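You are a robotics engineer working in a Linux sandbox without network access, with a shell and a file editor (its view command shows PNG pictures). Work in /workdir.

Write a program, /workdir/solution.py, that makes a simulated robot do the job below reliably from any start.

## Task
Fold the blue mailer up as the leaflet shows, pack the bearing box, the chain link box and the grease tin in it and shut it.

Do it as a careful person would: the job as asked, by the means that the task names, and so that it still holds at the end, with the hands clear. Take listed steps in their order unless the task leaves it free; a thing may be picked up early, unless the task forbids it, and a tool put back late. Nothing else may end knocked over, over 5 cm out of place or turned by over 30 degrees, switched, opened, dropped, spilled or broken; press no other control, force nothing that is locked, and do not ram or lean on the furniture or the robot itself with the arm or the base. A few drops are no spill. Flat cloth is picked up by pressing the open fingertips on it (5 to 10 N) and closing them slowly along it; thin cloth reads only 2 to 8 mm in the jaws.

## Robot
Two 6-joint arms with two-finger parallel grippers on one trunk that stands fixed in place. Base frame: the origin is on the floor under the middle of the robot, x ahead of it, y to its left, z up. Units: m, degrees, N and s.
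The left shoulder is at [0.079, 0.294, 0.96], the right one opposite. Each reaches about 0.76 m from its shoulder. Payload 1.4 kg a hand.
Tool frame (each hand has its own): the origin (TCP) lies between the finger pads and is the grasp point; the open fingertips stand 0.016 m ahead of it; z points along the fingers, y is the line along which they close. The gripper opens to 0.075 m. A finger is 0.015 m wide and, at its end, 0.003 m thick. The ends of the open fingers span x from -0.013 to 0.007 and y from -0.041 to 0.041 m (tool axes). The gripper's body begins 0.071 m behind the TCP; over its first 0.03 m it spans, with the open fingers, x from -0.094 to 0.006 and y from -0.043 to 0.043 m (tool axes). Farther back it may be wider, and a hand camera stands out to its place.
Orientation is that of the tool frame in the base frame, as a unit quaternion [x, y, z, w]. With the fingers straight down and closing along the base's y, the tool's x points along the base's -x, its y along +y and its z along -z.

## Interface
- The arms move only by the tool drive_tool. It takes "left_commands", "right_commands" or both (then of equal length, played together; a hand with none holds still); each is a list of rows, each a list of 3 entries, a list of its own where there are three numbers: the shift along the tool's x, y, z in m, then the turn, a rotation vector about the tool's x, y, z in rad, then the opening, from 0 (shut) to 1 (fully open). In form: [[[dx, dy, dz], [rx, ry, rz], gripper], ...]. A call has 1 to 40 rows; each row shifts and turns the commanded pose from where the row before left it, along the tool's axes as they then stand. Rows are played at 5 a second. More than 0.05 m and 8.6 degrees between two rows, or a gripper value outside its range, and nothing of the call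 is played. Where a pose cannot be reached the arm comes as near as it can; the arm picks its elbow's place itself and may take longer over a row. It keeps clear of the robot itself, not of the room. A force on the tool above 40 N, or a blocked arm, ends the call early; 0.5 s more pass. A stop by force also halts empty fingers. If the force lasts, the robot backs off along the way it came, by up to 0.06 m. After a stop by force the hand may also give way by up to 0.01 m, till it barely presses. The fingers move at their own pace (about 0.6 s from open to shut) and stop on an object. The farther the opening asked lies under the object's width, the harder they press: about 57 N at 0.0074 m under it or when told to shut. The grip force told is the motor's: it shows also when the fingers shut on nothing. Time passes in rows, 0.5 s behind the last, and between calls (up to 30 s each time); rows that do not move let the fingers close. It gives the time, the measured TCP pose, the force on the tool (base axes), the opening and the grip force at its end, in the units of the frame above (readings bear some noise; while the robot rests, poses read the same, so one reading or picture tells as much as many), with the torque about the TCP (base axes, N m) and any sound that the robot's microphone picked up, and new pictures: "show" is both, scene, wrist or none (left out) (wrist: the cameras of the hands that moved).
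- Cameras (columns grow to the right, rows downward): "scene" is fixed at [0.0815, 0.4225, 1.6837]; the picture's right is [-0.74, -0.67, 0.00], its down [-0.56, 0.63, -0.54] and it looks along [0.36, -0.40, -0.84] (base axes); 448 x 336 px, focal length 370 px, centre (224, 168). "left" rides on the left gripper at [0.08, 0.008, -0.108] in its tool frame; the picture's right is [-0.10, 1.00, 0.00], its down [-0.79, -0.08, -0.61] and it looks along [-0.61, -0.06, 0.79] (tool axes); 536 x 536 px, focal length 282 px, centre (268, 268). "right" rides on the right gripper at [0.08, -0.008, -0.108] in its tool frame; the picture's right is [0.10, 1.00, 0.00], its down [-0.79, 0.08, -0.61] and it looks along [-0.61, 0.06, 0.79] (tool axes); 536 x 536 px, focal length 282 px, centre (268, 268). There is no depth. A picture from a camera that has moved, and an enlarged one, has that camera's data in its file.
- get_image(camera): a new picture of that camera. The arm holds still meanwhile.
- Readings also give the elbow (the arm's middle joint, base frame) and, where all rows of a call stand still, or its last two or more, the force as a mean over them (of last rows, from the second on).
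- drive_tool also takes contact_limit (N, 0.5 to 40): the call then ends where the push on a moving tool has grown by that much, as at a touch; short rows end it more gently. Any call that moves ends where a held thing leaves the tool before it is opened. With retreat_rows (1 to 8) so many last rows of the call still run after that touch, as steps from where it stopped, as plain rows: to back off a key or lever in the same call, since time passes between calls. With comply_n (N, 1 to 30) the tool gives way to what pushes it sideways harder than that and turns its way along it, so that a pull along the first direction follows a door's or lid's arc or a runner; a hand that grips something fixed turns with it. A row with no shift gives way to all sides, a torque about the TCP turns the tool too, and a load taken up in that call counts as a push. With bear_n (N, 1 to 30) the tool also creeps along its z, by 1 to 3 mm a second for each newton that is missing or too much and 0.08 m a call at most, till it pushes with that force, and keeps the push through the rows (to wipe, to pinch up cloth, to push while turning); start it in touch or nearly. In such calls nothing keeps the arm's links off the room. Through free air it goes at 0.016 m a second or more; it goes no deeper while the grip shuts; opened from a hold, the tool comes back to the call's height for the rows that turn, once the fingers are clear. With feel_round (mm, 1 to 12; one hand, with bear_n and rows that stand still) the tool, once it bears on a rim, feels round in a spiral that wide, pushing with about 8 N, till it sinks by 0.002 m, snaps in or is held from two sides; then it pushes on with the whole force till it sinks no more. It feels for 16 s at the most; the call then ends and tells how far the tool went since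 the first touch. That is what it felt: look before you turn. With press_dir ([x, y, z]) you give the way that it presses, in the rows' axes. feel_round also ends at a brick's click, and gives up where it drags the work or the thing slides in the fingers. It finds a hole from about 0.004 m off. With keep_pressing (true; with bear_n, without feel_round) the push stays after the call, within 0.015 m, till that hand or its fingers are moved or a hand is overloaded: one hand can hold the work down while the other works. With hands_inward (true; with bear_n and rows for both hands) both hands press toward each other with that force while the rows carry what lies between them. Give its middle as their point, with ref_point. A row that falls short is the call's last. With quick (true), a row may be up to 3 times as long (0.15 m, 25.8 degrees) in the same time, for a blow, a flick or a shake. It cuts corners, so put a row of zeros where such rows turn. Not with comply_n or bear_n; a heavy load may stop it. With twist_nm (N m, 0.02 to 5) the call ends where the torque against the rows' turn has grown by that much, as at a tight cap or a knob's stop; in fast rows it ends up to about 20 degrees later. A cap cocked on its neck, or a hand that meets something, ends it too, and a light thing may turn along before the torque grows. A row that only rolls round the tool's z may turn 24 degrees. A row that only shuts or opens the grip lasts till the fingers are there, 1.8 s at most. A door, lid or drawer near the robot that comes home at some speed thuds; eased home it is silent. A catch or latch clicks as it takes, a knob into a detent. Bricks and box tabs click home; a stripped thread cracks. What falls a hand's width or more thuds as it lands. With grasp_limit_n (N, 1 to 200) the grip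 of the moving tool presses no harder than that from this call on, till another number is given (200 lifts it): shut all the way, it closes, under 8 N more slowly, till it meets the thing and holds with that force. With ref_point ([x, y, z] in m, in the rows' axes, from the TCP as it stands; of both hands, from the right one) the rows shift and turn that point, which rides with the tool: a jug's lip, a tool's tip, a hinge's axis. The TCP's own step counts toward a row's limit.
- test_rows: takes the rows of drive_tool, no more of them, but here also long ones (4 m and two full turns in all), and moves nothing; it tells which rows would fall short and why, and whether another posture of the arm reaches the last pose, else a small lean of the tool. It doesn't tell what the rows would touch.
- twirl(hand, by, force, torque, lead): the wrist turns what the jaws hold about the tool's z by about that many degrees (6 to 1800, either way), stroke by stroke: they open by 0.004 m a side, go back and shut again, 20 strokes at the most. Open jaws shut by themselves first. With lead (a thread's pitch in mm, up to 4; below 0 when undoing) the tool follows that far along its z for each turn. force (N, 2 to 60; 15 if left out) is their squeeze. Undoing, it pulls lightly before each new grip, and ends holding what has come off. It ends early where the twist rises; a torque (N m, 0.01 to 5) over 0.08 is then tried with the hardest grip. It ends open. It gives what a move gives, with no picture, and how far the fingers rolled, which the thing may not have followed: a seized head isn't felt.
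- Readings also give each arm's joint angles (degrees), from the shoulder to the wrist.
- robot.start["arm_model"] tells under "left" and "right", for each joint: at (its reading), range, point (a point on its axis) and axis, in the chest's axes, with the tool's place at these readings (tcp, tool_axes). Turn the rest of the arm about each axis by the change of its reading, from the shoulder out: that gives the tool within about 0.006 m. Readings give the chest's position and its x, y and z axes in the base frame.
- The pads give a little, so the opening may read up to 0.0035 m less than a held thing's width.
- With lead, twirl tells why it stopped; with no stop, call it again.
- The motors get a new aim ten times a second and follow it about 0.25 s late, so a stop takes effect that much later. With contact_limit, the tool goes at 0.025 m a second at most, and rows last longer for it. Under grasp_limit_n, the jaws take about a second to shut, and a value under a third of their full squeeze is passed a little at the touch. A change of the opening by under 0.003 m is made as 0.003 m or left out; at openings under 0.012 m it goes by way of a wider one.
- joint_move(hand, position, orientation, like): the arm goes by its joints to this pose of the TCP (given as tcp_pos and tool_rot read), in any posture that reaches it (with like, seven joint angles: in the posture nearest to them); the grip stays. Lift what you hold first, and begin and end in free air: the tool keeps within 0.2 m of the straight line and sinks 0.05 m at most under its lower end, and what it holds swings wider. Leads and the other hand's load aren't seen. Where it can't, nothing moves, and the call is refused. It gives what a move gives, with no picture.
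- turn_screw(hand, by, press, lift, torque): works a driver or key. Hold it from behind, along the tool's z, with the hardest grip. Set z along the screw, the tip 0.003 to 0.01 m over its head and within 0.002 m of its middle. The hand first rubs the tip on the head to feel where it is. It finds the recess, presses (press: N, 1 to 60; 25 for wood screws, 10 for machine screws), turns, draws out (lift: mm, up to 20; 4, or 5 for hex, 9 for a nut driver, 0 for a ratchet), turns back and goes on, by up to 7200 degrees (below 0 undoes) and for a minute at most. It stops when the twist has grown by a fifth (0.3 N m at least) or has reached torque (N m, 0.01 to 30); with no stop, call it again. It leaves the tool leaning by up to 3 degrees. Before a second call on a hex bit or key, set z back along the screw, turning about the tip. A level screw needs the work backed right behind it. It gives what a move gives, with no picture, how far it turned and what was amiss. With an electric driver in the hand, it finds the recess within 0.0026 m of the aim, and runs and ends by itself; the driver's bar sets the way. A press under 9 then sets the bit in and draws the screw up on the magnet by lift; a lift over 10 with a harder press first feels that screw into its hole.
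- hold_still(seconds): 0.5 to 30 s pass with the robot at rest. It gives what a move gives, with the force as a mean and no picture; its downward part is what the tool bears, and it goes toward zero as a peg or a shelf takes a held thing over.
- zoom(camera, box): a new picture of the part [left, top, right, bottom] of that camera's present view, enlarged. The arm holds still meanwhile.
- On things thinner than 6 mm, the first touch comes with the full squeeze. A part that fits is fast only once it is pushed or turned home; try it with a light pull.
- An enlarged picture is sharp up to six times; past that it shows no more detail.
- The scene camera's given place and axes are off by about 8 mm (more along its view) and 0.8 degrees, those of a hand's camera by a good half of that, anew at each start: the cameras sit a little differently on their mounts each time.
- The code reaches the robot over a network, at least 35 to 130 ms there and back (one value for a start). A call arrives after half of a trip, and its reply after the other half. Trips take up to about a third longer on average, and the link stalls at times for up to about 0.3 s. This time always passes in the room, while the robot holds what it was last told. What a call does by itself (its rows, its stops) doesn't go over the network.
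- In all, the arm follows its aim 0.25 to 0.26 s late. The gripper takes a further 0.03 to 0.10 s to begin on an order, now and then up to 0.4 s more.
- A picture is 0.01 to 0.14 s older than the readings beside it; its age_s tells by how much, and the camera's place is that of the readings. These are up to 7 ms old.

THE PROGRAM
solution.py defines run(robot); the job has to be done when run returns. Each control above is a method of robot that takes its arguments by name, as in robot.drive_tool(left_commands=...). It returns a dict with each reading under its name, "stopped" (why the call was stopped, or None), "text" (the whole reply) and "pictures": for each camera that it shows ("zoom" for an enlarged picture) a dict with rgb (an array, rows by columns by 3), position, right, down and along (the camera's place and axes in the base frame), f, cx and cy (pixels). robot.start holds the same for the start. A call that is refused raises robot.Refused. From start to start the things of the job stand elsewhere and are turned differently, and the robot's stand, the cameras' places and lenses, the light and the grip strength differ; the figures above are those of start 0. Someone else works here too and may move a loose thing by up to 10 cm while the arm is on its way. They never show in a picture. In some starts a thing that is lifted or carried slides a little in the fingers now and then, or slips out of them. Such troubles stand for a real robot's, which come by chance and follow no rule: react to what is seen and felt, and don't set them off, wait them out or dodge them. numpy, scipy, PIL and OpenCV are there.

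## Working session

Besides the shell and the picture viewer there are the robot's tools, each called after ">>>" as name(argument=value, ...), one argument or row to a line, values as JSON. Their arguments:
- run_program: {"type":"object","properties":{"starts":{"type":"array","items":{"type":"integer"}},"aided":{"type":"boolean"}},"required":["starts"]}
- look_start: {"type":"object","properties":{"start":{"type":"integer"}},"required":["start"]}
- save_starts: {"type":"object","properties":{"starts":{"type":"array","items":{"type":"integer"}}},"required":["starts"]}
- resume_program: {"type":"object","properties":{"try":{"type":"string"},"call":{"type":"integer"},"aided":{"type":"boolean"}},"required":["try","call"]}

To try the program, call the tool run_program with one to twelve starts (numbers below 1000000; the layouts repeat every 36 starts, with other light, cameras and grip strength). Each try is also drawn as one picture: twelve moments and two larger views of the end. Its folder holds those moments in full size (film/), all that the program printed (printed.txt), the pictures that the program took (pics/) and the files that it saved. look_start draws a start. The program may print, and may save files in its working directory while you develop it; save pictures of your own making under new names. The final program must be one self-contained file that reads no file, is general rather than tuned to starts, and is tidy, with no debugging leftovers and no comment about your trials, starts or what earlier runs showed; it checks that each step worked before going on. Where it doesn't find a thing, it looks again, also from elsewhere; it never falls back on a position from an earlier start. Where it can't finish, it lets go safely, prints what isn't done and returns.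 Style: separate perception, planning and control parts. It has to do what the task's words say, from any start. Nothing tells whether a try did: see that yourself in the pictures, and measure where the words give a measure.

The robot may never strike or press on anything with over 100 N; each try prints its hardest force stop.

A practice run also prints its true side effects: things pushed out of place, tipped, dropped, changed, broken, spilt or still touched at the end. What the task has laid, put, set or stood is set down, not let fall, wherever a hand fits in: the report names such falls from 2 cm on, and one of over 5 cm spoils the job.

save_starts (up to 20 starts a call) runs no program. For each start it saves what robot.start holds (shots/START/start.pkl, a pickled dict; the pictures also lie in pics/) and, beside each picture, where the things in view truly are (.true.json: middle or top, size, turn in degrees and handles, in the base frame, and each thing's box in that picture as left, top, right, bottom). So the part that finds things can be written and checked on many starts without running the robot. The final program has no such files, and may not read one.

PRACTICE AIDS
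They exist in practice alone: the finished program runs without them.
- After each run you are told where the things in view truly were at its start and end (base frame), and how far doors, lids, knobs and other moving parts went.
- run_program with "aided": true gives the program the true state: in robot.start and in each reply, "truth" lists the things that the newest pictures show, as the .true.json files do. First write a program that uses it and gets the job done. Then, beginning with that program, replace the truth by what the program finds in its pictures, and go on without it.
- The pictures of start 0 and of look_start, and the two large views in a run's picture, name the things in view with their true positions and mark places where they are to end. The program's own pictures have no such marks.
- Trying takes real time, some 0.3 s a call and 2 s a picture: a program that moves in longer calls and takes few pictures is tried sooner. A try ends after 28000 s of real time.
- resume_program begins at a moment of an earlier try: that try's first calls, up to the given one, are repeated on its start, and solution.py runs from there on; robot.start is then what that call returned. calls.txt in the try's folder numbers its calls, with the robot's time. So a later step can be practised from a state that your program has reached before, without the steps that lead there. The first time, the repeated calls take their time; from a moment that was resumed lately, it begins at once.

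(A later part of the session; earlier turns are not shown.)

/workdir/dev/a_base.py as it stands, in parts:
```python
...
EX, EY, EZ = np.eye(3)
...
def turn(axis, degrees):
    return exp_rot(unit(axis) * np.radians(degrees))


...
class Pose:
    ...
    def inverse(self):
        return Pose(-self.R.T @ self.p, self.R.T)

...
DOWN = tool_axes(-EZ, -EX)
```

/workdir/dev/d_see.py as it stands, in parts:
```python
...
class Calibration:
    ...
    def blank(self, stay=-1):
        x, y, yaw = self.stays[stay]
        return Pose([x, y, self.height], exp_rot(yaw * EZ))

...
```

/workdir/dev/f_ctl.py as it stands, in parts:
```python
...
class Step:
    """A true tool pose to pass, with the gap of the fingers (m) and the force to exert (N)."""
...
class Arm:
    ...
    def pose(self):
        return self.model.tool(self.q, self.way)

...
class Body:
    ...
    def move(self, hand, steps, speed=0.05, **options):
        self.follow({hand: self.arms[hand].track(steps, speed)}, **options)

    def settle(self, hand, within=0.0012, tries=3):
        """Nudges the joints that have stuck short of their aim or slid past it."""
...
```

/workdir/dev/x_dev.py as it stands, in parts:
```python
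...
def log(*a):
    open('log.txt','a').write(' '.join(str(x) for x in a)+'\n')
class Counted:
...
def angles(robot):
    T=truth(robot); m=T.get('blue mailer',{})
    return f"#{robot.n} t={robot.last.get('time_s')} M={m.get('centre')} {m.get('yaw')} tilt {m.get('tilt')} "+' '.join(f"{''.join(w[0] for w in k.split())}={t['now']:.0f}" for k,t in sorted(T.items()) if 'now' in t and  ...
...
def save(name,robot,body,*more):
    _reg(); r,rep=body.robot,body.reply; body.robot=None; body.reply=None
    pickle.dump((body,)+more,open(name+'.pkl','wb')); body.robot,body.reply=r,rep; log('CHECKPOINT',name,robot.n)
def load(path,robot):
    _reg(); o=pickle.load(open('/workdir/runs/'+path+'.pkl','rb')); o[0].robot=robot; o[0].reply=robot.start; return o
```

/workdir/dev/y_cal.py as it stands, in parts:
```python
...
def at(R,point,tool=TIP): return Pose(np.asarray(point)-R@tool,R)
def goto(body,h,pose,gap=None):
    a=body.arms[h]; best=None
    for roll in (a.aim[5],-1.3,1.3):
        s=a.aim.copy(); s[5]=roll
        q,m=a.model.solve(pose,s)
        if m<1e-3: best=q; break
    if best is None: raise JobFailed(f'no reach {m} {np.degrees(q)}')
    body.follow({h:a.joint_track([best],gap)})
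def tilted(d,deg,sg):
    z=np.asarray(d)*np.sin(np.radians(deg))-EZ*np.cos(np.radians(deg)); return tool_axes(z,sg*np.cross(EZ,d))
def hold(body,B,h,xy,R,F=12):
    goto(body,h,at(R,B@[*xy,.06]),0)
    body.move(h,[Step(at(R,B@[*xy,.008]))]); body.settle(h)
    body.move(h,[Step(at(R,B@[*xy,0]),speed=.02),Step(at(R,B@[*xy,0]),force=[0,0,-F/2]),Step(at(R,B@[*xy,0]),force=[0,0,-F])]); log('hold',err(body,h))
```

```bash
cd /workdir; cat dev/c_arm.py dev/f_ctl.py
```

```text
# =============================================================================
# Arm model: nominal kinematics, and the errors that are measured anew each time
# =============================================================================

MOVING_JOINTS = [0, 1, 3, 4, 5, 6]


def joint_reading(reply, hand):
    return np.radians(np.array(reply[hand + "_joint angles"])[MOVING_JOINTS])


def pose_reading(reply, hand):
    return Pose(reply[hand + "_tcp_pos"], Rotation.from_quat(reply[hand + "_tool_rot"]).as_matrix())


def picture_pose(picture):
    axes = np.column_stack([picture["right"], picture["down"], picture["along"]])
    return Pose(picture["position"], Rotation.from_matrix(axes).as_matrix())


class Chain:
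    """The arm as its motors see it."""

    LINK_MASS = np.array([1.2, 1.0, 0.45, 0.4, 0.6])

    def __init__(self, start, hand):
        model, chest = start["arm_model"][hand], np.array(start["chest position"])
        self.home = np.radians(np.array(model["at"])[MOVING_JOINTS])
        self.limits = np.radians(np.array(model["range"])[MOVING_JOINTS])
        self.limits[2, 0] = np.radians(20)
        self.points = np.array(model["point"])[MOVING_JOINTS] + chest
        self.axes = np.array([unit(a) for a in np.array(model["axis"])[MOVING_JOINTS]])
        self.tool = Pose(np.array(model["tcp"]) + chest,
                         Rotation.from_matrix(np.array(model["tool_axes"]).T).as_matrix())
        self._k = np.array([skew(a) for a in self.axes])
        self._kk = self._k @ self._k

    def forward(self, q):
        """The tool's pose, and each joint's point and axis."""
        d = (q - self.home)[:, None, None]
        turns = np.eye(3) + np.sin(d) * self._k + (1 - np.cos(d)) * self._kk
        R, t = np.eye(3), np.zeros(3)
        points, axes = np.empty((6, 3)), np.empty((6, 3))
        for i in range(6):
            points[i], axes[i] = R @ self.points[i] + t, R @ self.axes[i]
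            R = R @ turns[i]
            t = points[i] - R @ self.points[i]
        return Pose(R @ self.tool.p + t, R @ self.tool.R), points, axes

    def jacobian(self, q, at=None):
        pose, points, axes = self.forward(q)
        return pose, np.vstack([np.cross(axes, (pose.p if at is None else at) - points).T, axes.T])

    def weight_torque(self, q):
        """Roughly what the arm's own weight puts on each joint, in N m."""
        pose, points, axes = self.forward(q)
        centres = np.vstack([(points[1:4] + points[2:5]) / 2, points[5], pose @ [-0.04, 0, -0.1]])
        mass = np.cumsum(self.LINK_MASS[::-1])[::-1]
        moment = np.cumsum((centres * self.LINK_MASS[:, None])[::-1], 0)[::-1]
        arm = moment - mass[:, None] * points[1:]
        return np.r_[0, 9.81 * (arm[:, 0] * axes[1:, 1] - arm[:, 1] * axes[1:, 0])]

    def inverse(self, goal, seed, margin=0.0, steps=40):
        """Joint angles for a pose, and what is left of the error in m."""
        low, high = self.limits[:, 0] + margin, self.limits[:, 1] - margin
        q = np.clip(seed, low, high)
        for _ in range(steps):
            pose, jac = self.jacobian(q)
            error = np.r_[goal.p - pose.p, 0.2 * log_rot(goal.R @ pose.R.T)]
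            if error @ error < 1e-10:
                break
            jac[3:] *= 0.2
            step = jac.T @ np.linalg.solve(jac @ jac.T + 5e-5 * np.eye(6), error)
            before, q = q, np.clip(q + step * min(1.0, 0.5 / np.abs(step).max()), low, high)
            if np.abs(q - before).max() < 2e-5:
                break
        return q, np.linalg.norm(error)


class ArmModel:
    """Where the tool and its camera truly are, given the motors' readings.

    The errors are, six numbers each: joint offsets, the arm's footing, the camera's
    mount, the joints' sag under weight, and their play."""

    PRIOR = np.r_[np.zeros(18), np.radians([0, 0.04, 0.1, 1.0, 1.5, 1.3]),
                  np.radians([0.17, 0.1, 0.07, 0.13, 0.17, 0.3])]
    SPREAD = np.r_[np.radians([0.5, 0.6, 0.7, 2.5, 2.0, 1.5]),
                   np.radians([0.4, 0.8, 0.4]), [0.012, 0.012, 0.008],
                   np.radians([0.45, 0.45, 0.45]), [0.005, 0.005, 0.005],
                   np.radians([1e-3, 0.04, 0.08, 0.3, 0.5, 0.6]),
                   np.radians([0.04, 0.04, 0.04, 0.05, 0.06, 0.08])]

    def __init__(self, start, hand):
        self.chain = Chain(start, hand)
        self.mount = pose_reading(start, hand).inverse() @ picture_pose(start["pictures"][hand])
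        self.errors = self.PRIOR.copy()

    def _footing(self):
        R, base = exp_rot(self.errors[6:9]), self.chain.points[0]
        return Pose(base - R @ base + self.errors[9:12], R)

    def _bend(self, q, way):
        return self.errors[:6] + self.errors[18:24] * self.chain.weight_torque(q) - self.errors[24:] * way

    def true_mount(self):
        return Pose(self.mount.p + self.errors[15:18], exp_rot(self.errors[12:15]) @ self.mount.R)

    def tool(self, q, way=0.0):
        """way: for each joint, the sign of its last motion."""
        return self._footing() @ self.chain.forward(q + self._bend(q, way))[0]

    def camera(self, q, way=0.0):
        return self.tool(q, way) @ self.true_mount()

    def camera_jacobian(self, q, way):
        """The camera's shift and turn in the base frame for a change of each error."""
        tool, camera = self.tool(q, way), self.camera(q, way)
        joints = self.chain.jacobian(q + self._bend(q, way), at=self._footing().inverse() @ camera.p)[1]
        zero, eye = np.zeros((3, 3)), np.eye(3)
        footing = np.block([[-skew(camera.p - self.chain.points[0]), eye], [eye, zero]])
        mount = np.block([[zero, tool.R], [tool.R, zero]])
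        return np.hstack([joints, footing, mount, joints * self.chain.weight_torque(q), -joints * way])

    def solve(self, goal, seed, way=0.0, margin=np.radians(3)):
        """The readings at which the tool truly has this pose, and the miss in m."""
        goal = self._footing().inverse() @ goal
        bent, miss = self.chain.inverse(goal, seed + self._bend(seed, way), steps=30, margin=-0.1)
        q = bent - self._bend(bent - self.errors[:6], way)
        over = np.maximum(self.chain.limits[:, 0] + margin - q, q - self.chain.limits[:, 1] + margin)
        return q, miss + 0.2 * max(0.0, over.max())


# =============================================================================
# Control
# =============================================================================

ROW_TIME = 0.2
STIFFNESS = np.array([80.0, 80.0, 80.0, 10.0, 10.0, 10.0])


class Step:
    """A true tool pose to pass, with the gap of the fingers (m) and the force to exert (N)."""

    def __init__(self, pose, gap=None, force=(0, 0, 0), speed=None):
        self.pose, self.gap, self.force, self.speed = pose, gap, np.array(force, float), speed


class Arm:
    """One arm's state, and the rows that make its soft joints follow a path."""

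    def __init__(self, start, hand):
        self.hand, self.model = hand, ArmModel(start, hand)
        self.chain = self.model.chain
        self.q = joint_reading(start, hand)
        self.aim, self.command = self.q.copy(), self.q.copy()
        self.way, self.force = np.zeros(6), np.zeros(3)
        self.gap = min(FULL_GAP, start[hand + "_finger_gap"])
        self.friction_scale = np.ones(6)

    def pose(self):
        return self.model.tool(self.q, self.way)

    def goal(self):
        return self.model.tool(self.aim, self.way)

    def camera(self):
        return self.model.camera(self.q, self.way)

    def friction(self, q):
        """How far each joint trails its command."""
        load = np.abs(self.chain.weight_torque(q))
        return self.friction_scale * np.radians([0.33, 1.0, 0.7, 0.65, 0.75, 0.75]
                                                + load * [0, 0.04, 0.03, 0.55, 0.55, 0.3])

    def lead(self, q, force):
        """How far the command must lie beyond q for the tool to exert this force."""
        return self.chain.jacobian(q)[1][:3].T @ force / STIFFNESS if force.any() else 0.0

    def track(self, steps, speed):
        """Joint aims, gaps and forces, one for each row, along straight lines through the steps."""
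        out, q, pose, gap, force = [], self.aim, self.goal(), self.gap, self.force
        for step in steps:
            distance, angle = pose.gap(step.pose)
            pace = (step.speed or speed) * ROW_TIME
            count = int(max(1, np.ceil(max(distance / pace, angle / min(7.0, pace * 400)) - 0.02)))
            new_gap = gap if step.gap is None else step.gap
            for k in np.arange(1, count + 1) / count:
                q, miss = self.model.solve(pose.toward(step.pose, k), q, self.way, margin=np.radians(1.5))
                if miss > 0.002:
                    raise JobFailed(f"the {self.hand} arm cannot reach {np.round(step.pose.p, 3)}")
                out.append((q, gap + k * (new_gap - gap), force + k * (step.force - force)))
            pose, gap, force = step.pose, new_gap, step.force
        return out

    def joint_track(self, postures, gap=None):
        out, q = [], self.aim
        for posture in postures:
            travel = self.chain.forward(q)[0].gap(self.chain.forward(posture)[0])[0]
            count = int(max(1, np.ceil(max(np.degrees(np.abs(posture - q)).max() / 7, travel / 0.035))))
            out += [(q + (posture - q) * k / count, self.gap if gap is None else gap, np.zeros(3))
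                    for k in range(1, count + 1)]
            q = posture
        return out

    def advance(self, aim, gap, force):
        """The command that brings the joints to this aim against their friction."""
        change = aim - self.aim
        self.way = np.where(np.abs(change) > np.radians(0.04), np.sign(change),
                            np.clip(self.way + change / np.radians(0.04), -1, 1))
        self.aim, self.gap, self.force = aim, gap, force
        return self.clamp(aim + self.way * self.friction(aim) + self.lead(aim, force))

    def clamp(self, q):
        return np.clip(q, self.chain.limits[:, 0] + 0.004, self.chain.limits[:, 1] - 0.004)

    def rows_needed(self, command):
        distance, angle = self.chain.forward(self.command)[0].gap(self.chain.forward(command)[0])
        return int(max(1, np.ceil(max(distance / 0.046, angle / 8.2))))

    def rows_to(self, command, count):
        first, last = self.chain.forward(self.command)[0], self.chain.forward(command)[0]
        rows, before = [], first
        for k in range(1, count + 1):
            pose = first.toward(last, k / count)
            change = before.inverse() @ pose
            rows.append([change.p.tolist(), log_rot(change.R).tolist(), float(np.clip(self.gap / FULL_GAP, 0, 1))])
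            before = pose
        self.command = command
        return rows


class Body:
    """Both arms and the cameras, behind the robot's calls."""

    def __init__(self, robot):
        self.robot, self.reply = robot, robot.start
        self.arms = {hand: Arm(robot.start, hand) for hand in HANDS}

    def _read(self, reply):
        self.reply = reply
        for hand, arm in self.arms.items():
            if hand + "_joint angles" in reply:
                arm.q = joint_reading(reply, hand)
        return reply

    def _play(self, rows, **options):
        count = len(next(iter(rows.values())))
        for first in range(0, count, 40):
            commands = {hand + "_commands": r[first:first + 40] for hand, r in rows.items()}
            reply = self._read(self.robot.drive_tool(**commands, **options))
            if reply["stopped"] or "out of reach" in reply["text"]:
                for hand in rows:
                    self._start_afresh(self.arms[hand])
                raise JobFailed(reply["stopped"] or [l for l in reply["text"].split("\n") if "out of reach" in l][0])

    @staticmethod
    def _start_afresh(arm):
        arm.aim, arm.command = arm.q.copy(), arm.q.copy()
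        arm.way, arm.force = np.zeros(6), np.zeros(3)

    def follow(self, tracks, rest=1, **options):
        """Plays the arms' tracks together; the shorter one holds still at its end."""
        rows = {hand: [] for hand in tracks}
        for k in range(max(len(track) for track in tracks.values()) + rest):
            commands = {hand: self.arms[hand].advance(*track[k]) if k < len(track) else self.arms[hand].command
                        for hand, track in tracks.items()}
            count = max(self.arms[hand].rows_needed(command) for hand, command in commands.items())
            for hand, command in commands.items():
                rows[hand] += self.arms[hand].rows_to(command, count)
        self._play(rows, **options)

    def move(self, hand, steps, speed=0.05, **options):
        self.follow({hand: self.arms[hand].track(steps, speed)}, **options)

    def settle(self, hand, within=0.0012, tries=3):
        """Nudges the joints that have stuck short of their aim or slid past it."""
        arm = self.arms[hand]
        for _ in range(tries):
            distance, angle = arm.pose().gap(arm.goal())
            if distance < within and angle < 1.0:
                break
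            error = arm.aim - arm.q
            off = np.abs(error) > np.radians(0.12)
            back = off & (error * arm.way < 0.5 * np.abs(error))
            arm.way = np.where(off, np.sign(error), arm.way)
            command = arm.command + off * 0.8 * error + back * 1.6 * arm.way * arm.friction(arm.aim)
            command = arm.clamp(command)
            self._play({hand: arm.rows_to(command, arm.rows_needed(command)) + arm.rows_to(command, 1)})
        return arm.pose().gap(arm.goal())[0]

    def look(self, hand):
        picture = self.robot.get_image(camera=hand)["pictures"][hand]
        return View(picture, self.arms[hand].camera())
```

```bash
cd /workdir; cat dev/d_see.py dev/x_dev.py dev/y_cal.py dev/e8.py dev/mk.sh dev/show.sh
```

```text
# =============================================================================
# Perception
# =============================================================================

class View:
    """A picture with its lens; pose is the camera's place in the base frame."""

    def __init__(self, picture, pose=None):
        self.rgb = np.asarray(picture["rgb"])
        self.f, self.centre = picture["f"], np.array([picture["cx"], picture["cy"]])
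        self.size = np.array(self.rgb.shape[1::-1])
        self.pose = picture_pose(picture) if pose is None else pose
        self.smooth = cv2.GaussianBlur(self.rgb.astype("f4"), (0, 0), 0.7)
        r, g, b = np.moveaxis(self.smooth, -1, 0)
        self.blue = ((b - r > 0.3 * b + 4) & (b > g) & (b > 25)).astype("f4")

    def pixels(self, local):
        """Pixels of points given in the camera's frame."""
        return self.centre + self.f * local[..., :2] / np.maximum(local[..., 2:], 1e-3)

    def project(self, points):
        return self.pixels(self.pose.inverse() @ points)

    def shows(self, pixels, border=4):
        return np.all((pixels > border) & (pixels < self.size - border), -1)

    def on_plane(self, pixels, height):
        """Where the rays through these pixels meet the level plane at this height."""
        pixels = np.asarray(pixels, float)
        rays = np.concatenate([(pixels - self.centre) / self.f, np.ones(pixels.shape[:-1] + (1,))], -1)
        rays = rays @ self.pose.R.T
        return self.pose.p + rays * (height - self.pose.p[2]) / np.minimum(rays[..., 2:], -1e-3)

    def pixel_jacobian(self, local):
        """Change of the pixels for a shift of points in the camera's frame."""
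        jac = np.zeros((len(local), 2, 3))
        jac[:, 0, 0] = jac[:, 1, 1] = self.f / local[:, 2]
        jac[:, :, 2] = -self.f * local[:, :2] / local[:, 2:] ** 2
        return jac


def sample(image, pixels):
    return map_coordinates(image, [pixels[..., 1] - 0.5, pixels[..., 0] - 0.5], order=1, mode="nearest")


def edge_normals(view, local, along, outward):
    """Unit normals in the picture of edges given in the camera's frame."""
    jac = view.pixel_jacobian(local)
    tangent = np.einsum("nij,nj->ni", jac, along)
    normal = np.c_[tangent[:, 1], -tangent[:, 0]]
    normal /= np.linalg.norm(normal, axis=1)[:, None] + 1e-9
    return normal * np.sign(np.einsum("ni,nij,nj->n", normal, jac, outward))[:, None], jac


def find_rim(view, pixels, normal, reach):
    """Along each normal, the offset at which blue card gives way to the bench."""
    red, blue = view.smooth[..., 0], view.smooth[..., 2]
    step = 0.25 if reach < 5 else 0.5
    offsets = np.arange(-reach, reach + 0.01, step)
    n = normal[:, None]
    line = pixels[:, None] + offsets[:, None] * n
    if reach >= 5:
        score = sample(view.blue, line - 1.5 * n) - sample(view.blue, line + 1.5 * n)
        score *= sample(red, line + 5 * n) > sample(blue, line + 5 * n) * 0.95
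        score *= 16 * (1 - 0.4 * np.abs(offsets) / reach)
    else:
        score = sample(blue, line - 0.6 * n) - sample(blue, line + 0.6 * n)
    rows, best = np.arange(len(pixels)), score.argmax(1)
    found = (score[rows, best] > 7) & (best > 0) & (best < len(offsets) - 1) & view.shows(pixels)
    offset = offsets[best]
    if reach < 5:
        k = np.clip(best, 1, len(offsets) - 2)
        a, b, c = score[rows, k - 1], score[rows, k], score[rows, k + 1]
        offset = offset + step * np.clip(0.5 * (a - c) / (a - 2 * b + c - 1e-9), -1, 1)
        edge = pixels + offset[:, None] * normal
        found &= sample(view.blue, edge - 2.5 * normal) > 0.9
        found &= sample(red, edge + 2.5 * normal) > 0.85 * sample(blue, edge + 2.5 * normal)
    return offset, found


def fit_flat_blank(view, guess):
    """The camera's pose in the flat blank's frame and its information matrix, or None."""
    points, outward = FLAT_RIM
    camera = guess
    for reach in (40, 25, 14, 8, 5, 4, 2.5, 2.5):
        to_camera = camera.inverse()
        local = to_camera @ points
        normal, jac = edge_normals(view, local, np.cross(outward, EZ) @ camera.R, outward @ camera.R)
        offset, found = find_rim(view, view.pixels(local), normal, reach)
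        found &= local[:, 2] > 0.03
        if found.sum() < 40:
            return None
        slope = -np.einsum("ni,nij->nj", normal, jac)[found] @ to_camera.R
        rows = np.c_[slope, np.cross(points[found] - camera.p, slope)]
        step, scale = np.zeros(6), max(0.4, reach / 6)
        for k in range(6):
            weight = 1 / (1 + ((offset[found] - rows @ step) / (scale * (4 if k < 2 else 1))) ** 2)
            info = rows.T @ (rows * weight[:, None])
            step = np.linalg.solve(info + np.diag([1e3] * 3 + [1e2] * 3), rows.T @ (weight * offset[found]))
        camera = Pose(camera.p + step[:3], exp_rot(step[3:]) @ camera.R)
    close = np.abs(offset[found] - rows @ step) < 0.6
    if close.sum() < 60 or close.mean() < 0.75:
        return None
    return camera, info / 0.6 ** 2


def locate_flat_blank(views, height):
    """A rough pose of the flat blank from a search over the whole bench, or None."""
    cell = 0.005
    xs, ys = np.arange(-0.1, 1.1, cell), np.arange(-0.6, 0.9, cell)
    grid = np.stack(np.meshgrid(xs, ys, [height], indexing="ij"), -1)[:, :, 0]
    evidence = np.zeros(grid.shape[:2], "f4")
    for view in views:
        pixels = view.project(grid)
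        seen = view.shows(pixels, 1)
        bench = (view.smooth[..., 0] > 1.12 * view.smooth[..., 2] + 2).astype("f4")
        evidence += seen * (sample(view.blue, pixels) - sample(bench, pixels))
    evidence = np.clip(evidence, -1, 1)
    half, best = 66, (0.0, None)
    for yaw in np.arange(-180, 180, 3.0):
        shape = np.zeros((2 * half + 1,) * 2, "u1")
        for panel in PANELS.values():
            corners = (panel.outline @ turn(EZ, yaw).T)[:, 1::-1] / cell + half
            cv2.fillPoly(shape, [np.round(corners * 16).astype("i4")], 1, shift=4)
        template = 2.0 * shape - cv2.dilate(shape, np.ones((9, 9), "u1"))
        score = cv2.matchTemplate(evidence, template.astype("f4"), cv2.TM_CCORR) / np.abs(template).sum()
        i, j = np.unravel_index(score.argmax(), score.shape)
        if score[i, j] > best[0]:
            best = score[i, j], Pose(grid[i + half, j + half], turn(EZ, yaw))
    return best[1] if best[0] > 0.3 else None


FINGERTIPS = np.array([[0.0052, -0.039, 0.0158], [0.0052, 0.039, 0.0158]])


def find_fingertips(views, mount):
    """Pixels of the two open fingertips: they are what stays dark in all these pictures."""
    brightest = np.max([view.smooth[..., 2] for view in views], 0)
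    tips = []
    for expected in views[0].pixels(mount.inverse() @ FINGERTIPS):
        left, top = (expected - [40, 45]).astype(int)
        patch = cv2.resize(brightest[top:top + 100, left:left + 80], None, fx=4, fy=4,
                           interpolation=cv2.INTER_CUBIC)
        light, dark = np.median(patch[:60]), np.percentile(patch[-60:], 10)
        labels = cv2.connectedComponents((patch < (light + dark) / 2).astype("u1"))[1]
        rows, columns = np.nonzero(labels == np.bincount(labels[-1][labels[-1] > 0], minlength=2).argmax())
        if light < 1.4 * dark or len(rows) == 0 or rows.min() < 4 or np.sum(rows == rows.min() + 12) > 44:
            return None
        tips.append([left + (columns[rows < rows.min() + 6].mean() + 0.5) / 4, top + rows.min() / 4])
    return np.array(tips)


class Calibration:
    """Finds both arms' errors from hand-camera pictures of the flat blank.

    Each stay of the blank has its own unknown place; the plane it lies in sets the height."""

    SCATTER = np.diag([0.0005 ** 2] * 3 + [np.radians(0.2) ** 2] * 3)

    def __init__(self, models, height):
        self.models, self.height = models, height
        self.sightings, self.stays, self.tips = [], [], {}

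    def blank(self, stay=-1):
        x, y, yaw = self.stays[stay]
        return Pose([x, y, self.height], exp_rot(yaw * EZ))

    def new_stay(self, pose):
        self.stays.append(np.array([pose.p[0], pose.p[1], np.radians(heading(pose.R[:, 0]))]))

    def add(self, hand, q, way, camera, info):
        """camera and info: what fit_flat_blank gave."""
        lever = np.eye(6)
        lever[:3, 3:] = skew(camera.R @ [0, 0, 0.14])
        covariance = np.linalg.inv(info) + lever @ self.SCATTER @ lever.T
        whiten = np.linalg.cholesky(np.linalg.inv(covariance)).T
        self.sightings.append((hand, q, way, camera, whiten, len(self.stays) - 1))

    def _sighting_rows(self, sighting, count):
        hand, q, way, camera, whiten, stay = sighting
        model, blank = self.models[hand], self.blank(stay)
        ours, seen = model.camera(q, way), blank @ camera
        rows = np.zeros((6, count))
        first = 30 * HANDS.index(hand)
        rows[:, first:first + 30] = model.camera_jacobian(q, way)
        rows[:2, 60 + 3 * stay:62 + 3 * stay] = -np.eye(2)
        rows[:, 62 + 3 * stay] = -np.r_[np.cross(EZ, seen.p - blank.p), EZ]
        whiten = whiten @ np.kron(np.eye(2), blank.R.T)
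        return whiten @ rows, whiten @ np.r_[seen.p - ours.p, log_rot(seen.R @ ours.R.T)]

    def _tip_rows(self, hand, count):
        view, pixels = self.tips[hand]
        mount = self.models[hand].true_mount()
        local = mount.inverse() @ FINGERTIPS
        rows = np.zeros((4, count))
        first = 30 * HANDS.index(hand) + 12
        for i, jac in enumerate(view.pixel_jacobian(local)):
            rows[2 * i:2 * i + 2, first:first + 6] = (
                jac @ mount.R.T @ np.c_[skew(FINGERTIPS[i] - mount.p), -np.eye(3)])
        return rows / 0.4, (pixels - view.pixels(local)).ravel() / 0.4

    def solve(self):
        """Fits everything and returns each sighting's misfit, in standard deviations."""
        count = 60 + 3 * len(self.stays)
        firmness = np.r_[1 / ArmModel.SPREAD ** 2, 1 / ArmModel.SPREAD ** 2, np.ones(count - 60)]
        for round_ in range(5):
            drift = np.concatenate([ArmModel.PRIOR - self.models[hand].errors for hand in HANDS])
            info, pull = np.diag(firmness), firmness * np.r_[drift, np.zeros(count - 60)]
            blocks = [self._sighting_rows(s, count) for s in self.sightings]
            misfits = [np.linalg.norm(miss) / np.sqrt(6) for _, miss in blocks]
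            for rows, miss in blocks + [self._tip_rows(hand, count) for hand in self.tips]:
                weight = 1.0 if round_ < 2 else 1 / (1 + np.mean(miss ** 2) / 4)
                info += weight * rows.T @ rows
                pull += weight * rows.T @ miss
            step = np.linalg.solve(info, pull)
            for i, hand in enumerate(HANDS):
                self.models[hand].errors += step[30 * i:30 * i + 30]
            for i, stay in enumerate(self.stays):
                stay += step[60 + 3 * i:63 + 3 * i]
        return np.array(misfits)


import pickle, time, os
np.set_printoptions(precision=4, suppress=True, linewidth=200)
def log(*a):
    open('log.txt','a').write(' '.join(str(x) for x in a)+'\n')
class Counted:
    def __init__(s,robot,n=0): s._r=robot; s.n=n; s.start=robot.start; s.Refused=robot.Refused; s.last=robot.start
    def __getattr__(s,k):
        if k.startswith('_'): raise AttributeError(k)
        f=getattr(s._r,k)
        def g(**kw):
            s.n+=1; r=f(**kw)
            if r.get('truth'): s.last=r
            return r
        return g
def truth(robot):
    return {t['name'].replace('blue mailer ',''):t for t in robot.last.get('truth') or []}
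def angles(robot):
    T=truth(robot); m=T.get('blue mailer',{})
    return f"#{robot.n} t={robot.last.get('time_s')} M={m.get('centre')} {m.get('yaw')} tilt {m.get('tilt')} "+' '.join(f"{''.join(w[0] for w in k.split())}={t['now']:.0f}" for k,t in sorted(T.items()) if 'now' in t and abs(t['now'])>0.6)
def err(body,h):
    a=body.arms[h]; return f"{h} err {np.round((a.pose().p-a.goal().p)*1e3,1)} dq {np.round(np.degrees(a.q-a.aim),1)} F {body.reply[h+'_force']}"
import sys, types
def _reg():
    m=types.ModuleType('<run_path>'); m.__dict__.update(globals()); sys.modules['<run_path>']=m
def save(name,robot,body,*more):
    _reg(); r,rep=body.robot,body.reply; body.robot=None; body.reply=None
    pickle.dump((body,)+more,open(name+'.pkl','wb')); body.robot,body.reply=r,rep; log('CHECKPOINT',name,robot.n)
def load(path,robot):
    _reg(); o=pickle.load(open('/workdir/runs/'+path+'.pkl','rb')); o[0].robot=robot; o[0].reply=robot.start; return o
def calib_postures(arm,blank,n,rng):
    sg=1 if arm.hand=='left' else -1; cands=[]
    base=arm.chain.points[0]
    for _ in range(250):
        p=blank.p+[rng.uniform(-.12,.12),rng.uniform(-.15,.15),rng.uniform(.07,.18)]
        az=heading(p-base)
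        R=turn(EZ,az)@turn(EY,-rng.uniform(-15,55))@turn(EX,rng.uniform(-35,35))@turn(EZ,rng.uniform(-100,100))@DOWN
        cam=Pose(p,R)@arm.model.mount; d=R@unit([-.33,0,.9])
        if d[2]>-0.65 or cam.p[2]<.86 or cam.p[0]<0.24 or p[0]<0.28 or p[1]<-0.03: continue
        hit=cam.p+d*(blank.p[2]-cam.p[2])/d[2]
        if np.linalg.norm(hit-(blank@[.03,0,0]))>0.11: continue
        q,m=arm.model.solve(Pose(p,R),arm.chain.home,margin=np.radians(8))
        if m<1e-4: cands.append(q)
    J=[np.diag([2000]*3+[300]*3)@arm.model.camera_jacobian(q,np.zeros(6))*ArmModel.SPREAD for q in cands]
    info=np.eye(30); out=[]
    for _ in range(n):
        k=int(np.argmax([np.linalg.slogdet(info+j.T@j)[1] for j in J])); info+=J[k].T@J[k]; out.append(cands.pop(k)); J.pop(k)
    return sorted(out,key=lambda q:q[5])
def park(body,h):
    a=body.arms[h]; q=a.chain.home.copy(); q[:]=np.radians([-35,0,95,80,90,0])
    return a.joint_track([q])

def calibrate(robot,body):
    rng=np.random.default_rng(0)
    views=[View(p) for p in robot.start['pictures'].values()]
    blank=locate_flat_blank(views,0.743)
    cal=Calibration({h:a.model for h,a in body.arms.items()},0.743); cal.new_stay(blank)
    for h,o in (HANDS,HANDS[::-1]):
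        arm=body.arms[h]; body.follow({o:park(body,o)}); vs=[]
        for q in calib_postures(arm,cal.blank(),8,rng):
            body.follow({h:arm.joint_track([q])},rest=4); v=body.look(h); vs.append(v)
            f=fit_flat_blank(v,cal.blank().inverse()@v.pose)
            if f is None: log('nofit'); continue
            cal.add(h,arm.q.copy(),arm.way.copy(),*f); m=cal.solve()
        cal.tips[h]=(vs[0],find_fingertips(vs,arm.model.mount)); log(np.round(cal.solve(),1))
    body.follow({'right':park(body,'right')})
    return cal
TIP=np.array([0,0,.016])
def at(R,point,tool=TIP): return Pose(np.asarray(point)-R@tool,R)
def goto(body,h,pose,gap=None):
    a=body.arms[h]; best=None
    for roll in (a.aim[5],-1.3,1.3):
        s=a.aim.copy(); s[5]=roll
        q,m=a.model.solve(pose,s)
        if m<1e-3: best=q; break
    if best is None: raise JobFailed(f'no reach {m} {np.degrees(q)}')
    body.follow({h:a.joint_track([best],gap)})
def tilted(d,deg,sg):
    z=np.asarray(d)*np.sin(np.radians(deg))-EZ*np.cos(np.radians(deg)); return tool_axes(z,sg*np.cross(EZ,d))
def hold(body,B,h,xy,R,F=12):
    goto(body,h,at(R,B@[*xy,.06]),0)
    body.move(h,[Step(at(R,B@[*xy,.008]))]); body.settle(h)
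    body.move(h,[Step(at(R,B@[*xy,0]),speed=.02),Step(at(R,B@[*xy,0]),force=[0,0,-F/2]),Step(at(R,B@[*xy,0]),force=[0,0,-F])]); log('hold',err(body,h))
def run(robot):
    robot=Counted(robot,35); body,cal=load('010_start22/c0',robot); B=cal.blank()
    hold(body,B,'right',(0,-.04),turn(EZ,50)@turn(EY,-25)@DOWN,14)
    d=-B.R[:,1]; L=body.arms['left']
    for tilt,F in ((50,3),(50,5),(25,3),(5,3)):
        R=tilted(d,tilt,-1); sg=np.sign(-R[2,1]); gap=0.03; low=np.array([0,sg*(gap/2+.003),.016])
        goto(body,'left',at(R,B@[0,.24,.03],low),gap)
        def st(y,z,F=np.zeros(3)):
            body.move('left',[Step(at(R,B@[0,y,z],low),force=F)],speed=.02); log(y,z,np.round(B.inverse()@(L.pose()@low)*1e3,1),body.reply['left_force'],angles(robot))
        log('---',tilt,F)
        st(.231,.004); body.settle('left')
        st(.231,-.004); st(.225,-.004,d*F)
        for z in (-.002,0,.003,.007,.012): st(.225,z,d*F)
        robot.get_image(camera='left')
        st(.245,.03)
cd /workdir; cat dev/[a-w]_*.py dev/x_dev.py "$@" > solution.py; python3 -m py_compile solution.py
cd /workdir; d=$(ls -d runs/* | tail -1); echo $d; cat $d/log.txt | cut -c1-${1:-260}; tail -3 $d/printed.txt
```

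```bash
cd /workdir; ls runs; ls start0/pics pics; cat shots/22/pics/*scene*.true.json | head -c 6000
```

```text
003_start4
004_start0
005_start2
006_start19
006_start22
007_start14
008_start14
009_start22
010_start22
011_start22
pics:

start0/pics:
000_left.json
000_left.png
000_right.json
000_right.png
000_scene.json
000_scene.png
{"time_s": 0.0, "things": [{"name": "blue mailer", "centre": [0.364, 0.139, 0.741], "size": [0.186, 0.113, 0.003], "yaw": -87.0, "tilt": 0, "foot_top_z": [0.74, 0.743], "box": [172, 159, 223, 183]}, {"name": "bearing box", "centre": [0.376, -0.298, 0.752], "size": [0.046, 0.044, 0.017], "yaw": -177.0, "tilt": 0, "foot_top_z": [0.744, 0.761], "box": [231, 224, 258, 243]}, {"name": "blue mailer inside", "top": [0.368, 0.14, 0.743], "size": [0.142, 0.086], "yaw": -87.0}, {"name": "chain link box", "centre": [0.377, -0.224, 0.752], "size": [0.06, 0.036, 0.017], "yaw": 176.0, "tilt": 0, "foot_top_z": [0.744, 0.761], "box": [221, 211, 249, 226]}, {"name": "grease tin", "centre": [0.378, -0.152, 0.753], "size": [0.046, 0.046, 0.018], "yaw": 180.0, "tilt": 0, "foot_top_z": [0.744, 0.762], "box": [217, 199, 236, 213]}, {"name": "blue mailer right front ear", "centre": [0.283, 0.021, 0.741], "handles": [[0.288, 0.001, 0.741]], "moves": "turns", "axis": [-1.0, -0.05, 0.0], "pivot": [0.28, 0.046, 0.741], "now": -0.0, "shut_open": [90.0, 0.0], "box": [164, 183, 188, 192]}, {"name": "blue mailer front wall", "centre": [0.277, 0.135, 0.741], "moves": "turns", "axis": [-0.05, 1.0, 0.0], "pivot": [0.308, 0.137, 0.741], "now": 0.0, "shut_open": [90.0, 0.0], "box": [152, 163, 186, 186]}, {"name": "blue mailer right outer wall", "centre": [0.37, 0.015, 0.741], "moves": "turns", "axis": [-1.0, -0.05, 0.0], "pivot": [0.368, 0.046, 0.741], "now": -0.0, "shut_open":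 [90.0, 0.0], "box": [186, 179, 232, 193]}, {"name": "blue mailer right wall top", "centre": [0.372, -0.02, 0.741], "moves": "turns", "axis": [-1.0, -0.05, 0.0], "pivot": [0.371, -0.017, 0.741], "now": 0.0, "shut_open": [90.0, 0.0], "box": [192, 188, 229, 193]}, {"name": "blue mailer right back ear", "centre": [0.456, 0.029, 0.741], "handles": [[0.453, 0.009, 0.741]], "moves": "turns", "axis": [-1.0, -0.05, 0.0], "pivot": [0.457, 0.054, 0.741], "now": 0.0, "shut_open": [90.0, 0.0], "box": [225, 177, 246, 186]}, {"name": "blue mailer back wall", "centre": [0.452, 0.143, 0.741], "moves": "turns", "axis": [0.05, -1.0, 0.0], "pivot": [0.421, 0.142, 0.741], "now": -0.0, "shut_open": [90.0, 0.0], "box": [208, 158, 244, 180]}, {"name": "blue mailer right inner wall", "centre": [0.373, -0.054, 0.741], "handles": [[0.374, -0.078, 0.741]], "moves": "turns", "axis": [-1.0, -0.05, 0.0], "pivot": [0.372, -0.023, 0.741], "now": 0.0, "shut_open": [90.0, 0.0], "box": [193, 188, 237, 201]}, {"name": "blue mailer left front ear", "centre": [0.272, 0.25, 0.741], "handles": [[0.275, 0.27, 0.741]], "moves": "turns", "axis": [1.0, 0.05, 0.0], "pivot": [0.271, 0.225, 0.741], "now": -0.0, "shut_open": [90.0, 0.0], "box": [152, 158, 171, 164]}, {"name": "blue mailer left outer wall", "centre": [0.358, 0.264, 0.741], "moves": "turns", "axis": [1.0, 0.05, 0.0], "pivot": [0.36, 0.233, 0.741], "now": -0.0, "shut_open": [90.0, 0.0], "box": [168, 153, 206, 163]}, {"name": "spares tray", "centre": [0.377, -0.224, 0.745], "size": [0.13, 0.25, 0.01], "yaw": 180.0, "tilt": 0, "foot_top_z": [0.74, 0.75], "box": [197, 197, 280, 253]}, {"name": "blue mailer left back ear", "centre": [0.445, 0.258, 0.741], "handles": [[0.441, 0.278, 0.741]], "moves": "turns", "axis": [1.0, 0.05, 0.0], "pivot": [0.449, 0.233,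 0.741], "now": 0.0, "shut_open": [90.0, 0.0], "box": [204, 154, 224, 160]}]}
```

View /workdir/start0/pics/000_scene.png

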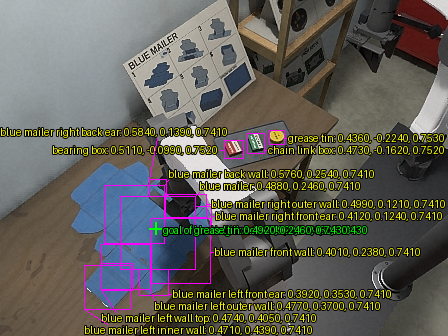

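View /workdir/start0/pics/000_left.png

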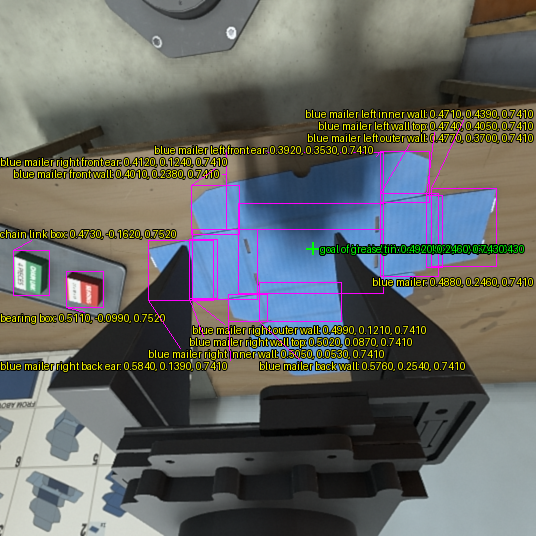

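```bash
cd /workdir; cat > dev/e9.py <<'EOF'
def run(robot):
    robot=Counted(robot,35); body,cal=load('010_start22/c0',robot); B=cal.blank()
    hold(body,B,'right',(0,-.04),turn(EZ,50)@turn(EY,-25)@DOWN,14)
    d=-B.R[:,1]; L=body.arms['left']
    R=tilted(d,25,-1); sg=np.sign(-R[2,1]); gap=0.0; low=np.array([0,0,.016])
    goto(body,'left',at(R,B@[0,.24,.03],low),gap)
    def st(y,z,F=np.zeros(3),speed=.02):
        body.move('left',[Step(at(R,B@[0,y,z],low),force=F)],speed=speed); log(round(y,4),round(z,4),np.round(B.inverse()@(L.pose()@low)*1e3,1),body.reply['left_force'],angles(robot))
    st(.234,.004); body.settle('left')
    st(.234,-.004); st(.228,-.004,d*3)
    for a in (3,8,15,22,30,38,45):
        c,s=np.cos(np.radians(a)),np.sin(np.radians(a))
        st(.160+.068*c,-.004+.068*s,3*(d*c-EZ*s))
    robot.get_image(camera='left')
    st(.245,.06)
    for k in range(3):
        robot.hold_still(seconds=3); log(angles(robot))
    robot.get_image(camera='left')
    save('c1',robot,body,cal)
EOF
sh dev/mk.sh dev/y_cal.py dev/e9.py
```

```text
(no output)
```

>>> resume_program(
  try="010_start22",
  call=35,
  aided=true,
)

```text
start 22: the program ran to its end; ended at 119 s after 26 calls; force stops 0; side effects: spares mailer is still touched; picture: runs/012_start22/film.png
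truly, at the start (base frame, m): blue mailer middle [0.364, 0.139, 0.741], turned -87.0 degrees; bearing box middle [0.376, -0.298, 0.752], turned -177.0 degrees; blue mailer inside top [0.368, 0.14, 0.743], turned -87.0 degrees; chain link box middle [0.377, -0.224, 0.752], turned 176.0 degrees; grease tin middle [0.378, -0.152, 0.753], turned 180.0 degrees; blue mailer right front ear middle [0.283, 0.021, 0.741], turned to -0.0 degrees (shut 90.0, open 0.0); blue mailer front wall middle [0.277, 0.135, 0.741], turned to 0.0 degrees (shut 90.0, open 0.0); blue mailer right outer wall middle [0.37, 0.015, 0.741], turned to -0.0 degrees (shut 90.0, open 0.0); blue mailer right wall top middle [0.372, -0.02, 0.741], turned to 0.0 degrees (shut 90.0, open 0.0); blue mailer right back ear middle [0.456, 0.029, 0.741], turned to 0.0 degrees (shut 90.0, open 0.0); blue mailer back wall middle [0.452, 0.143, 0.741], turned to -0.0 degrees (shut 90.0, open 0.0); blue mailer right inner wall middle [0.373, -0.054, 0.741], turned to 0.0 degrees (shut 90.0, open 0.0); blue mailer left front ear middle [0.272, 0.25, 0.741], turned to -0.0 degrees (shut 90.0, open 0.0); blue mailer left outer wall middle [0.358, 0.264, 0.741], turned to -0.0 degrees (shut 90.0, open 0.0); spares tray middle [0.377, -0.224, 0.745], turned 180.0 degrees; blue mailer left back ear middle [0.445, 0.258, 0.741], turned to 0.0 degrees (shut 90.0, open 0.0)
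truly, at the end (base frame, m): blue mailer middle [0.364, 0.139, 0.741], turned -87.0 degrees; bearing box middle [0.376, -0.298, 0.752], turned -177.0 degrees; blue mailer inside top [0.368, 0.14, 0.743], turned -87.0 degrees; chain link box middle [0.377, -0.224, 0.752], turned 176.0 degrees; grease tin middle [0.378, -0.152, 0.753], turned 180.0 degrees; blue mailer right outer wall middle [0.37, 0.015, 0.741], turned to 0.0 degrees (shut 90.0, open 0.0); blue mailer front wall middle [0.277, 0.135, 0.741], turned to 0.0 degrees (shut 90.0, open 0.0); blue mailer left inner wall middle [0.355, 0.333, 0.742], turned to -0.0 degrees (shut 90.0, open 0.0); blue mailer right front ear middle [0.283, 0.021, 0.741], turned to 0.0 degrees (shut 90.0, open 0.0); blue mailer back wall middle [0.452, 0.143, 0.741], turned to 0.0 degrees (shut 90.0, open 0.0); blue mailer right wall top middle [0.372, -0.02, 0.741], turned to -0.0 degrees (shut 90.0, open 0.0); blue mailer left wall top middle [0.357, 0.299, 0.742], turned to -0.0 degrees (shut 90.0, open 0.0); blue mailer right back ear middle [0.456, 0.029, 0.741], turned to 0.0 degrees (shut 90.0, open 0.0); blue mailer left outer wall middle [0.358, 0.264, 0.742], turned to 0.0 degrees (shut 90.0, open 0.0); blue mailer right inner wall middle [0.373, -0.055, 0.741], turned to -0.0 degrees (shut 90.0, open 0.0); blue mailer left front ear middle [0.272, 0.25, 0.742], turned to -0.0 degrees (shut 90.0, open 0.0)
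truly, parts that move: blue mailer right front ear turns from 90 (shut) to 0 (open) degrees: -0 at the start, -0 to -0 on the way, 0 at the end; blue mailer front wall turns from 90 (shut) to 0 (open) degrees: 0 at the start, 0 to 0 on the way, 0 at the end; blue mailer right outer wall turns from 90 (shut) to 0 (open) degrees: -0 at the start, -0 to -0 on the way, 0 at the end; blue mailer right wall top turns from 90 (shut) to 0 (open) degrees: 0 at the start, 0 to 0 on the way, -0 at the end; blue mailer right back ear turns from 90 (shut) to 0 (open) degrees: 0 at the start, 0 to 0 on the way, 0 at the end; blue mailer back wall turns from 90 (shut) to 0 (open) degrees: -0 at the start, -0 to -0 on the way, 0 at the end; blue mailer right inner wall turns from 90 (shut) to 0 (open) degrees: 0 at the start, 0 to 0 on the way, -0 at the end; blue mailer left front ear turns from 90 (shut) to 0 (open) degrees: -0 at the start, -0 to -0 on the way, -0 at the end
```

```bash
cd /workdir; sh dev/show.sh
```

```text
runs/012_start22
hold right err [-7.4 -4.7 -2.4] dq [ 0.2 -0.3  0.7  1.1 -0.6  0.1] F [-1.3, 1.1, 16.4]
0.234 0.004 [ -3.5 235.1   1.4] [-0.3, 0.7, 0.5] #43 t=90.7 M=[0.364, 0.139, 0.741] -87.0 tilt 0 
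0.234 -0.004 [ -0.2 233.4  -2. ] [-1.4, 0.4, 2.8] #47 t=94.8 M=[0.364, 0.139, 0.741] -87.0 tilt 0 
0.228 -0.004 [ -3.3 224.5  -2.3] [1.1, 5.2, -0.4] #48 t=96.0 M=[0.364, 0.139, 0.741] -87.0 tilt 0 
0.2279 -0.0004 [ -6.1 212.7   3.7] [2.0, 2.2, -2.1] #49 t=97.3 M=[0.364, 0.139, 0.741] -87.0 tilt 0 
0.2273 0.0055 [ -7.6 211.4   8.4] [0.0, 0.2, -2.0] #50 t=98.5 M=[0.364, 0.139, 0.741] -87.0 tilt 0 
0.2257 0.0136 [ -5.5 212.3  15.6] [0.0, 0.3, -2.3] #51 t=99.9 M=[0.364, 0.139, 0.741] -87.0 tilt 0 
0.223 0.0215 [ -3.9 212.3  23.5] [0.4, 1.0, -0.9] #52 t=101.2 M=[0.364, 0.139, 0.741] -87.0 tilt 0 
0.2189 0.03 [ -3.6 210.1  30.6] [2.2, 1.7, -0.7] #53 t=102.6 M=[0.364, 0.139, 0.741] -87.0 tilt 0 
0.2136 0.0379 [ -3.6 204.7  36.6] [2.7, 1.7, -2.0] #54 t=104.0 M=[0.364, 0.139, 0.741] -87.0 tilt 0 
0.2081 0.0441 [ -4.5 199.1  43. ] [2.6, 1.7, -1.4] #55 t=105.3 M=[0.364, 0.139, 0.741] -87.0 tilt 0 
0.245 0.06 [ -2.1 241.   59.7] [-2.5, -2.5, 0.6] #57 t=108.4 M=[0.364, 0.139, 0.741] -87.0 tilt 0 
#58 t=111.9 M=[0.364, 0.139, 0.741] -87.0 tilt 0 
#59 t=115.5 M=[0.364, 0.139, 0.741] -87.0 tilt 0 
#60 t=119.0 M=[0.364, 0.139, 0.741] -87.0 tilt 0 
CHECKPOINT c1 61
```

```bash
cd /workdir; cat > dev/e9.py <<'EOF'
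def run(robot):
    robot=Counted(robot,35); body,cal=load('010_start22/c0',robot); B=cal.blank()
    hold(body,B,'right',(0,-.04),turn(EZ,50)@turn(EY,-25)@DOWN,14)
    d=-B.R[:,1]; L=body.arms['left']
    R=tilted(d,8,-1); sg=np.sign(-R[2,1]); gap=0.075; low=np.array([0,-sg*(gap/2),.016])
    R=tilted(d,8,-1); gap=0.03; low=np.array([0,sg*(gap/2),.016])
    goto(body,'left',at(R,B@[0,.24,.03],low),gap)
    def st(y,z,F=np.zeros(3),speed=.02):
        body.move('left',[Step(at(R,B@[0,y,z],low),force=F)],speed=speed); log(round(y,4),round(z,4),np.round(B.inverse()@(L.pose()@low)*1e3,1),body.reply['left_force'],angles(robot))
    st(.231,.004); body.settle('left')
    st(.231,-.005); st(.224,-.005,d*3)
    for a in (3,6,10,15,22,30,38,45):
        c,s=np.cos(np.radians(a)),np.sin(np.radians(a))
        st(.160+.064*c,-.005+.064*s,3*(d*c-EZ*s))
    robot.get_image(camera='left')
    st(.245,.06)
    for k in range(3):
        robot.hold_still(seconds=3); log(angles(robot))
    robot.get_image(camera='left')
    save('c1',robot,body,cal)
EOF
sh dev/mk.sh dev/y_cal.py dev/e9.py
```

```text
(no output)
```

>>> resume_program(
  try="010_start22",
  call=35,
  aided=true,
)

```text
start 22: the program ran to its end; ended at 120 s after 27 calls; force stops 0; side effects: spares mailer is still touched; picture: runs/013_start22/film.png
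truly, at the start (base frame, m): blue mailer middle [0.364, 0.139, 0.741], turned -87.0 degrees; bearing box middle [0.376, -0.298, 0.752], turned -177.0 degrees; blue mailer inside top [0.368, 0.14, 0.743], turned -87.0 degrees; chain link box middle [0.377, -0.224, 0.752], turned 176.0 degrees; grease tin middle [0.378, -0.152, 0.753], turned 180.0 degrees; blue mailer right front ear middle [0.283, 0.021, 0.741], turned to -0.0 degrees (shut 90.0, open 0.0); blue mailer front wall middle [0.277, 0.135, 0.741], turned to 0.0 degrees (shut 90.0, open 0.0); blue mailer right outer wall middle [0.37, 0.015, 0.741], turned to -0.0 degrees (shut 90.0, open 0.0); blue mailer right wall top middle [0.372, -0.02, 0.741], turned to 0.0 degrees (shut 90.0, open 0.0); blue mailer right back ear middle [0.456, 0.029, 0.741], turned to 0.0 degrees (shut 90.0, open 0.0); blue mailer back wall middle [0.452, 0.143, 0.741], turned to -0.0 degrees (shut 90.0, open 0.0); blue mailer right inner wall middle [0.373, -0.054, 0.741], turned to 0.0 degrees (shut 90.0, open 0.0); blue mailer left front ear middle [0.272, 0.25, 0.741], turned to -0.0 degrees (shut 90.0, open 0.0); blue mailer left outer wall middle [0.358, 0.264, 0.741], turned to -0.0 degrees (shut 90.0, open 0.0); spares tray middle [0.377, -0.224, 0.745], turned 180.0 degrees; blue mailer left back ear middle [0.445, 0.258, 0.741], turned to 0.0 degrees (shut 90.0, open 0.0)
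truly, at the end (base frame, m): blue mailer middle [0.364, 0.139, 0.741], turned -87.0 degrees; bearing box middle [0.376, -0.298, 0.752], turned -177.0 degrees; blue mailer inside top [0.368, 0.14, 0.743], turned -87.0 degrees; chain link box middle [0.377, -0.224, 0.752], turned 176.0 degrees; grease tin middle [0.378, -0.152, 0.753], turned 180.0 degrees; blue mailer right outer wall middle [0.37, 0.015, 0.741], turned to 0.0 degrees (shut 90.0, open 0.0); blue mailer left inner wall middle [0.355, 0.333, 0.742], turned to -0.0 degrees (shut 90.0, open 0.0); blue mailer front wall middle [0.277, 0.135, 0.742], turned to 0.0 degrees (shut 90.0, open 0.0); blue mailer right front ear middle [0.283, 0.021, 0.742], turned to 0.0 degrees (shut 90.0, open 0.0); blue mailer back wall middle [0.452, 0.143, 0.741], turned to 0.0 degrees (shut 90.0, open 0.0); blue mailer left wall top middle [0.357, 0.299, 0.742], turned to -0.2 degrees (shut 90.0, open 0.0); blue mailer right wall top middle [0.372, -0.02, 0.742], turned to -0.0 degrees (shut 90.0, open 0.0); blue mailer right back ear middle [0.456, 0.029, 0.741], turned to 0.0 degrees (shut 90.0, open 0.0); blue mailer left outer wall middle [0.358, 0.264, 0.742], turned to 0.6 degrees (shut 90.0, open 0.0); blue mailer right inner wall middle [0.373, -0.055, 0.742], turned to -0.0 degrees (shut 90.0, open 0.0); blue mailer left front ear middle [0.272, 0.25, 0.742], turned to 0.0 degrees (shut 90.0, open 0.0)
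truly, parts that move: blue mailer right front ear turns from 90 (shut) to 0 (open) degrees: -0 at the start, -0 to -0 on the way, 0 at the end; blue mailer front wall turns from 90 (shut) to 0 (open) degrees: 0 at the start, 0 to 0 on the way, 0 at the end; blue mailer right outer wall turns from 90 (shut) to 0 (open) degrees: -0 at the start, -0 to -0 on the way, 0 at the end; blue mailer right wall top turns from 90 (shut) to 0 (open) degrees: 0 at the start, 0 to 0 on the way, -0 at the end; blue mailer right back ear turns from 90 (shut) to 0 (open) degrees: 0 at the start, 0 to 0 on the way, 0 at the end; blue mailer back wall turns from 90 (shut) to 0 (open) degrees: -0 at the start, -0 to -0 on the way, 0 at the end; blue mailer right inner wall turns from 90 (shut) to 0 (open) degrees: 0 at the start, 0 to 0 on the way, -0 at the end; blue mailer left front ear turns from 90 (shut) to 0 (open) degrees: -0 at the start, -0 to -0 on the way, 0 at the end
```

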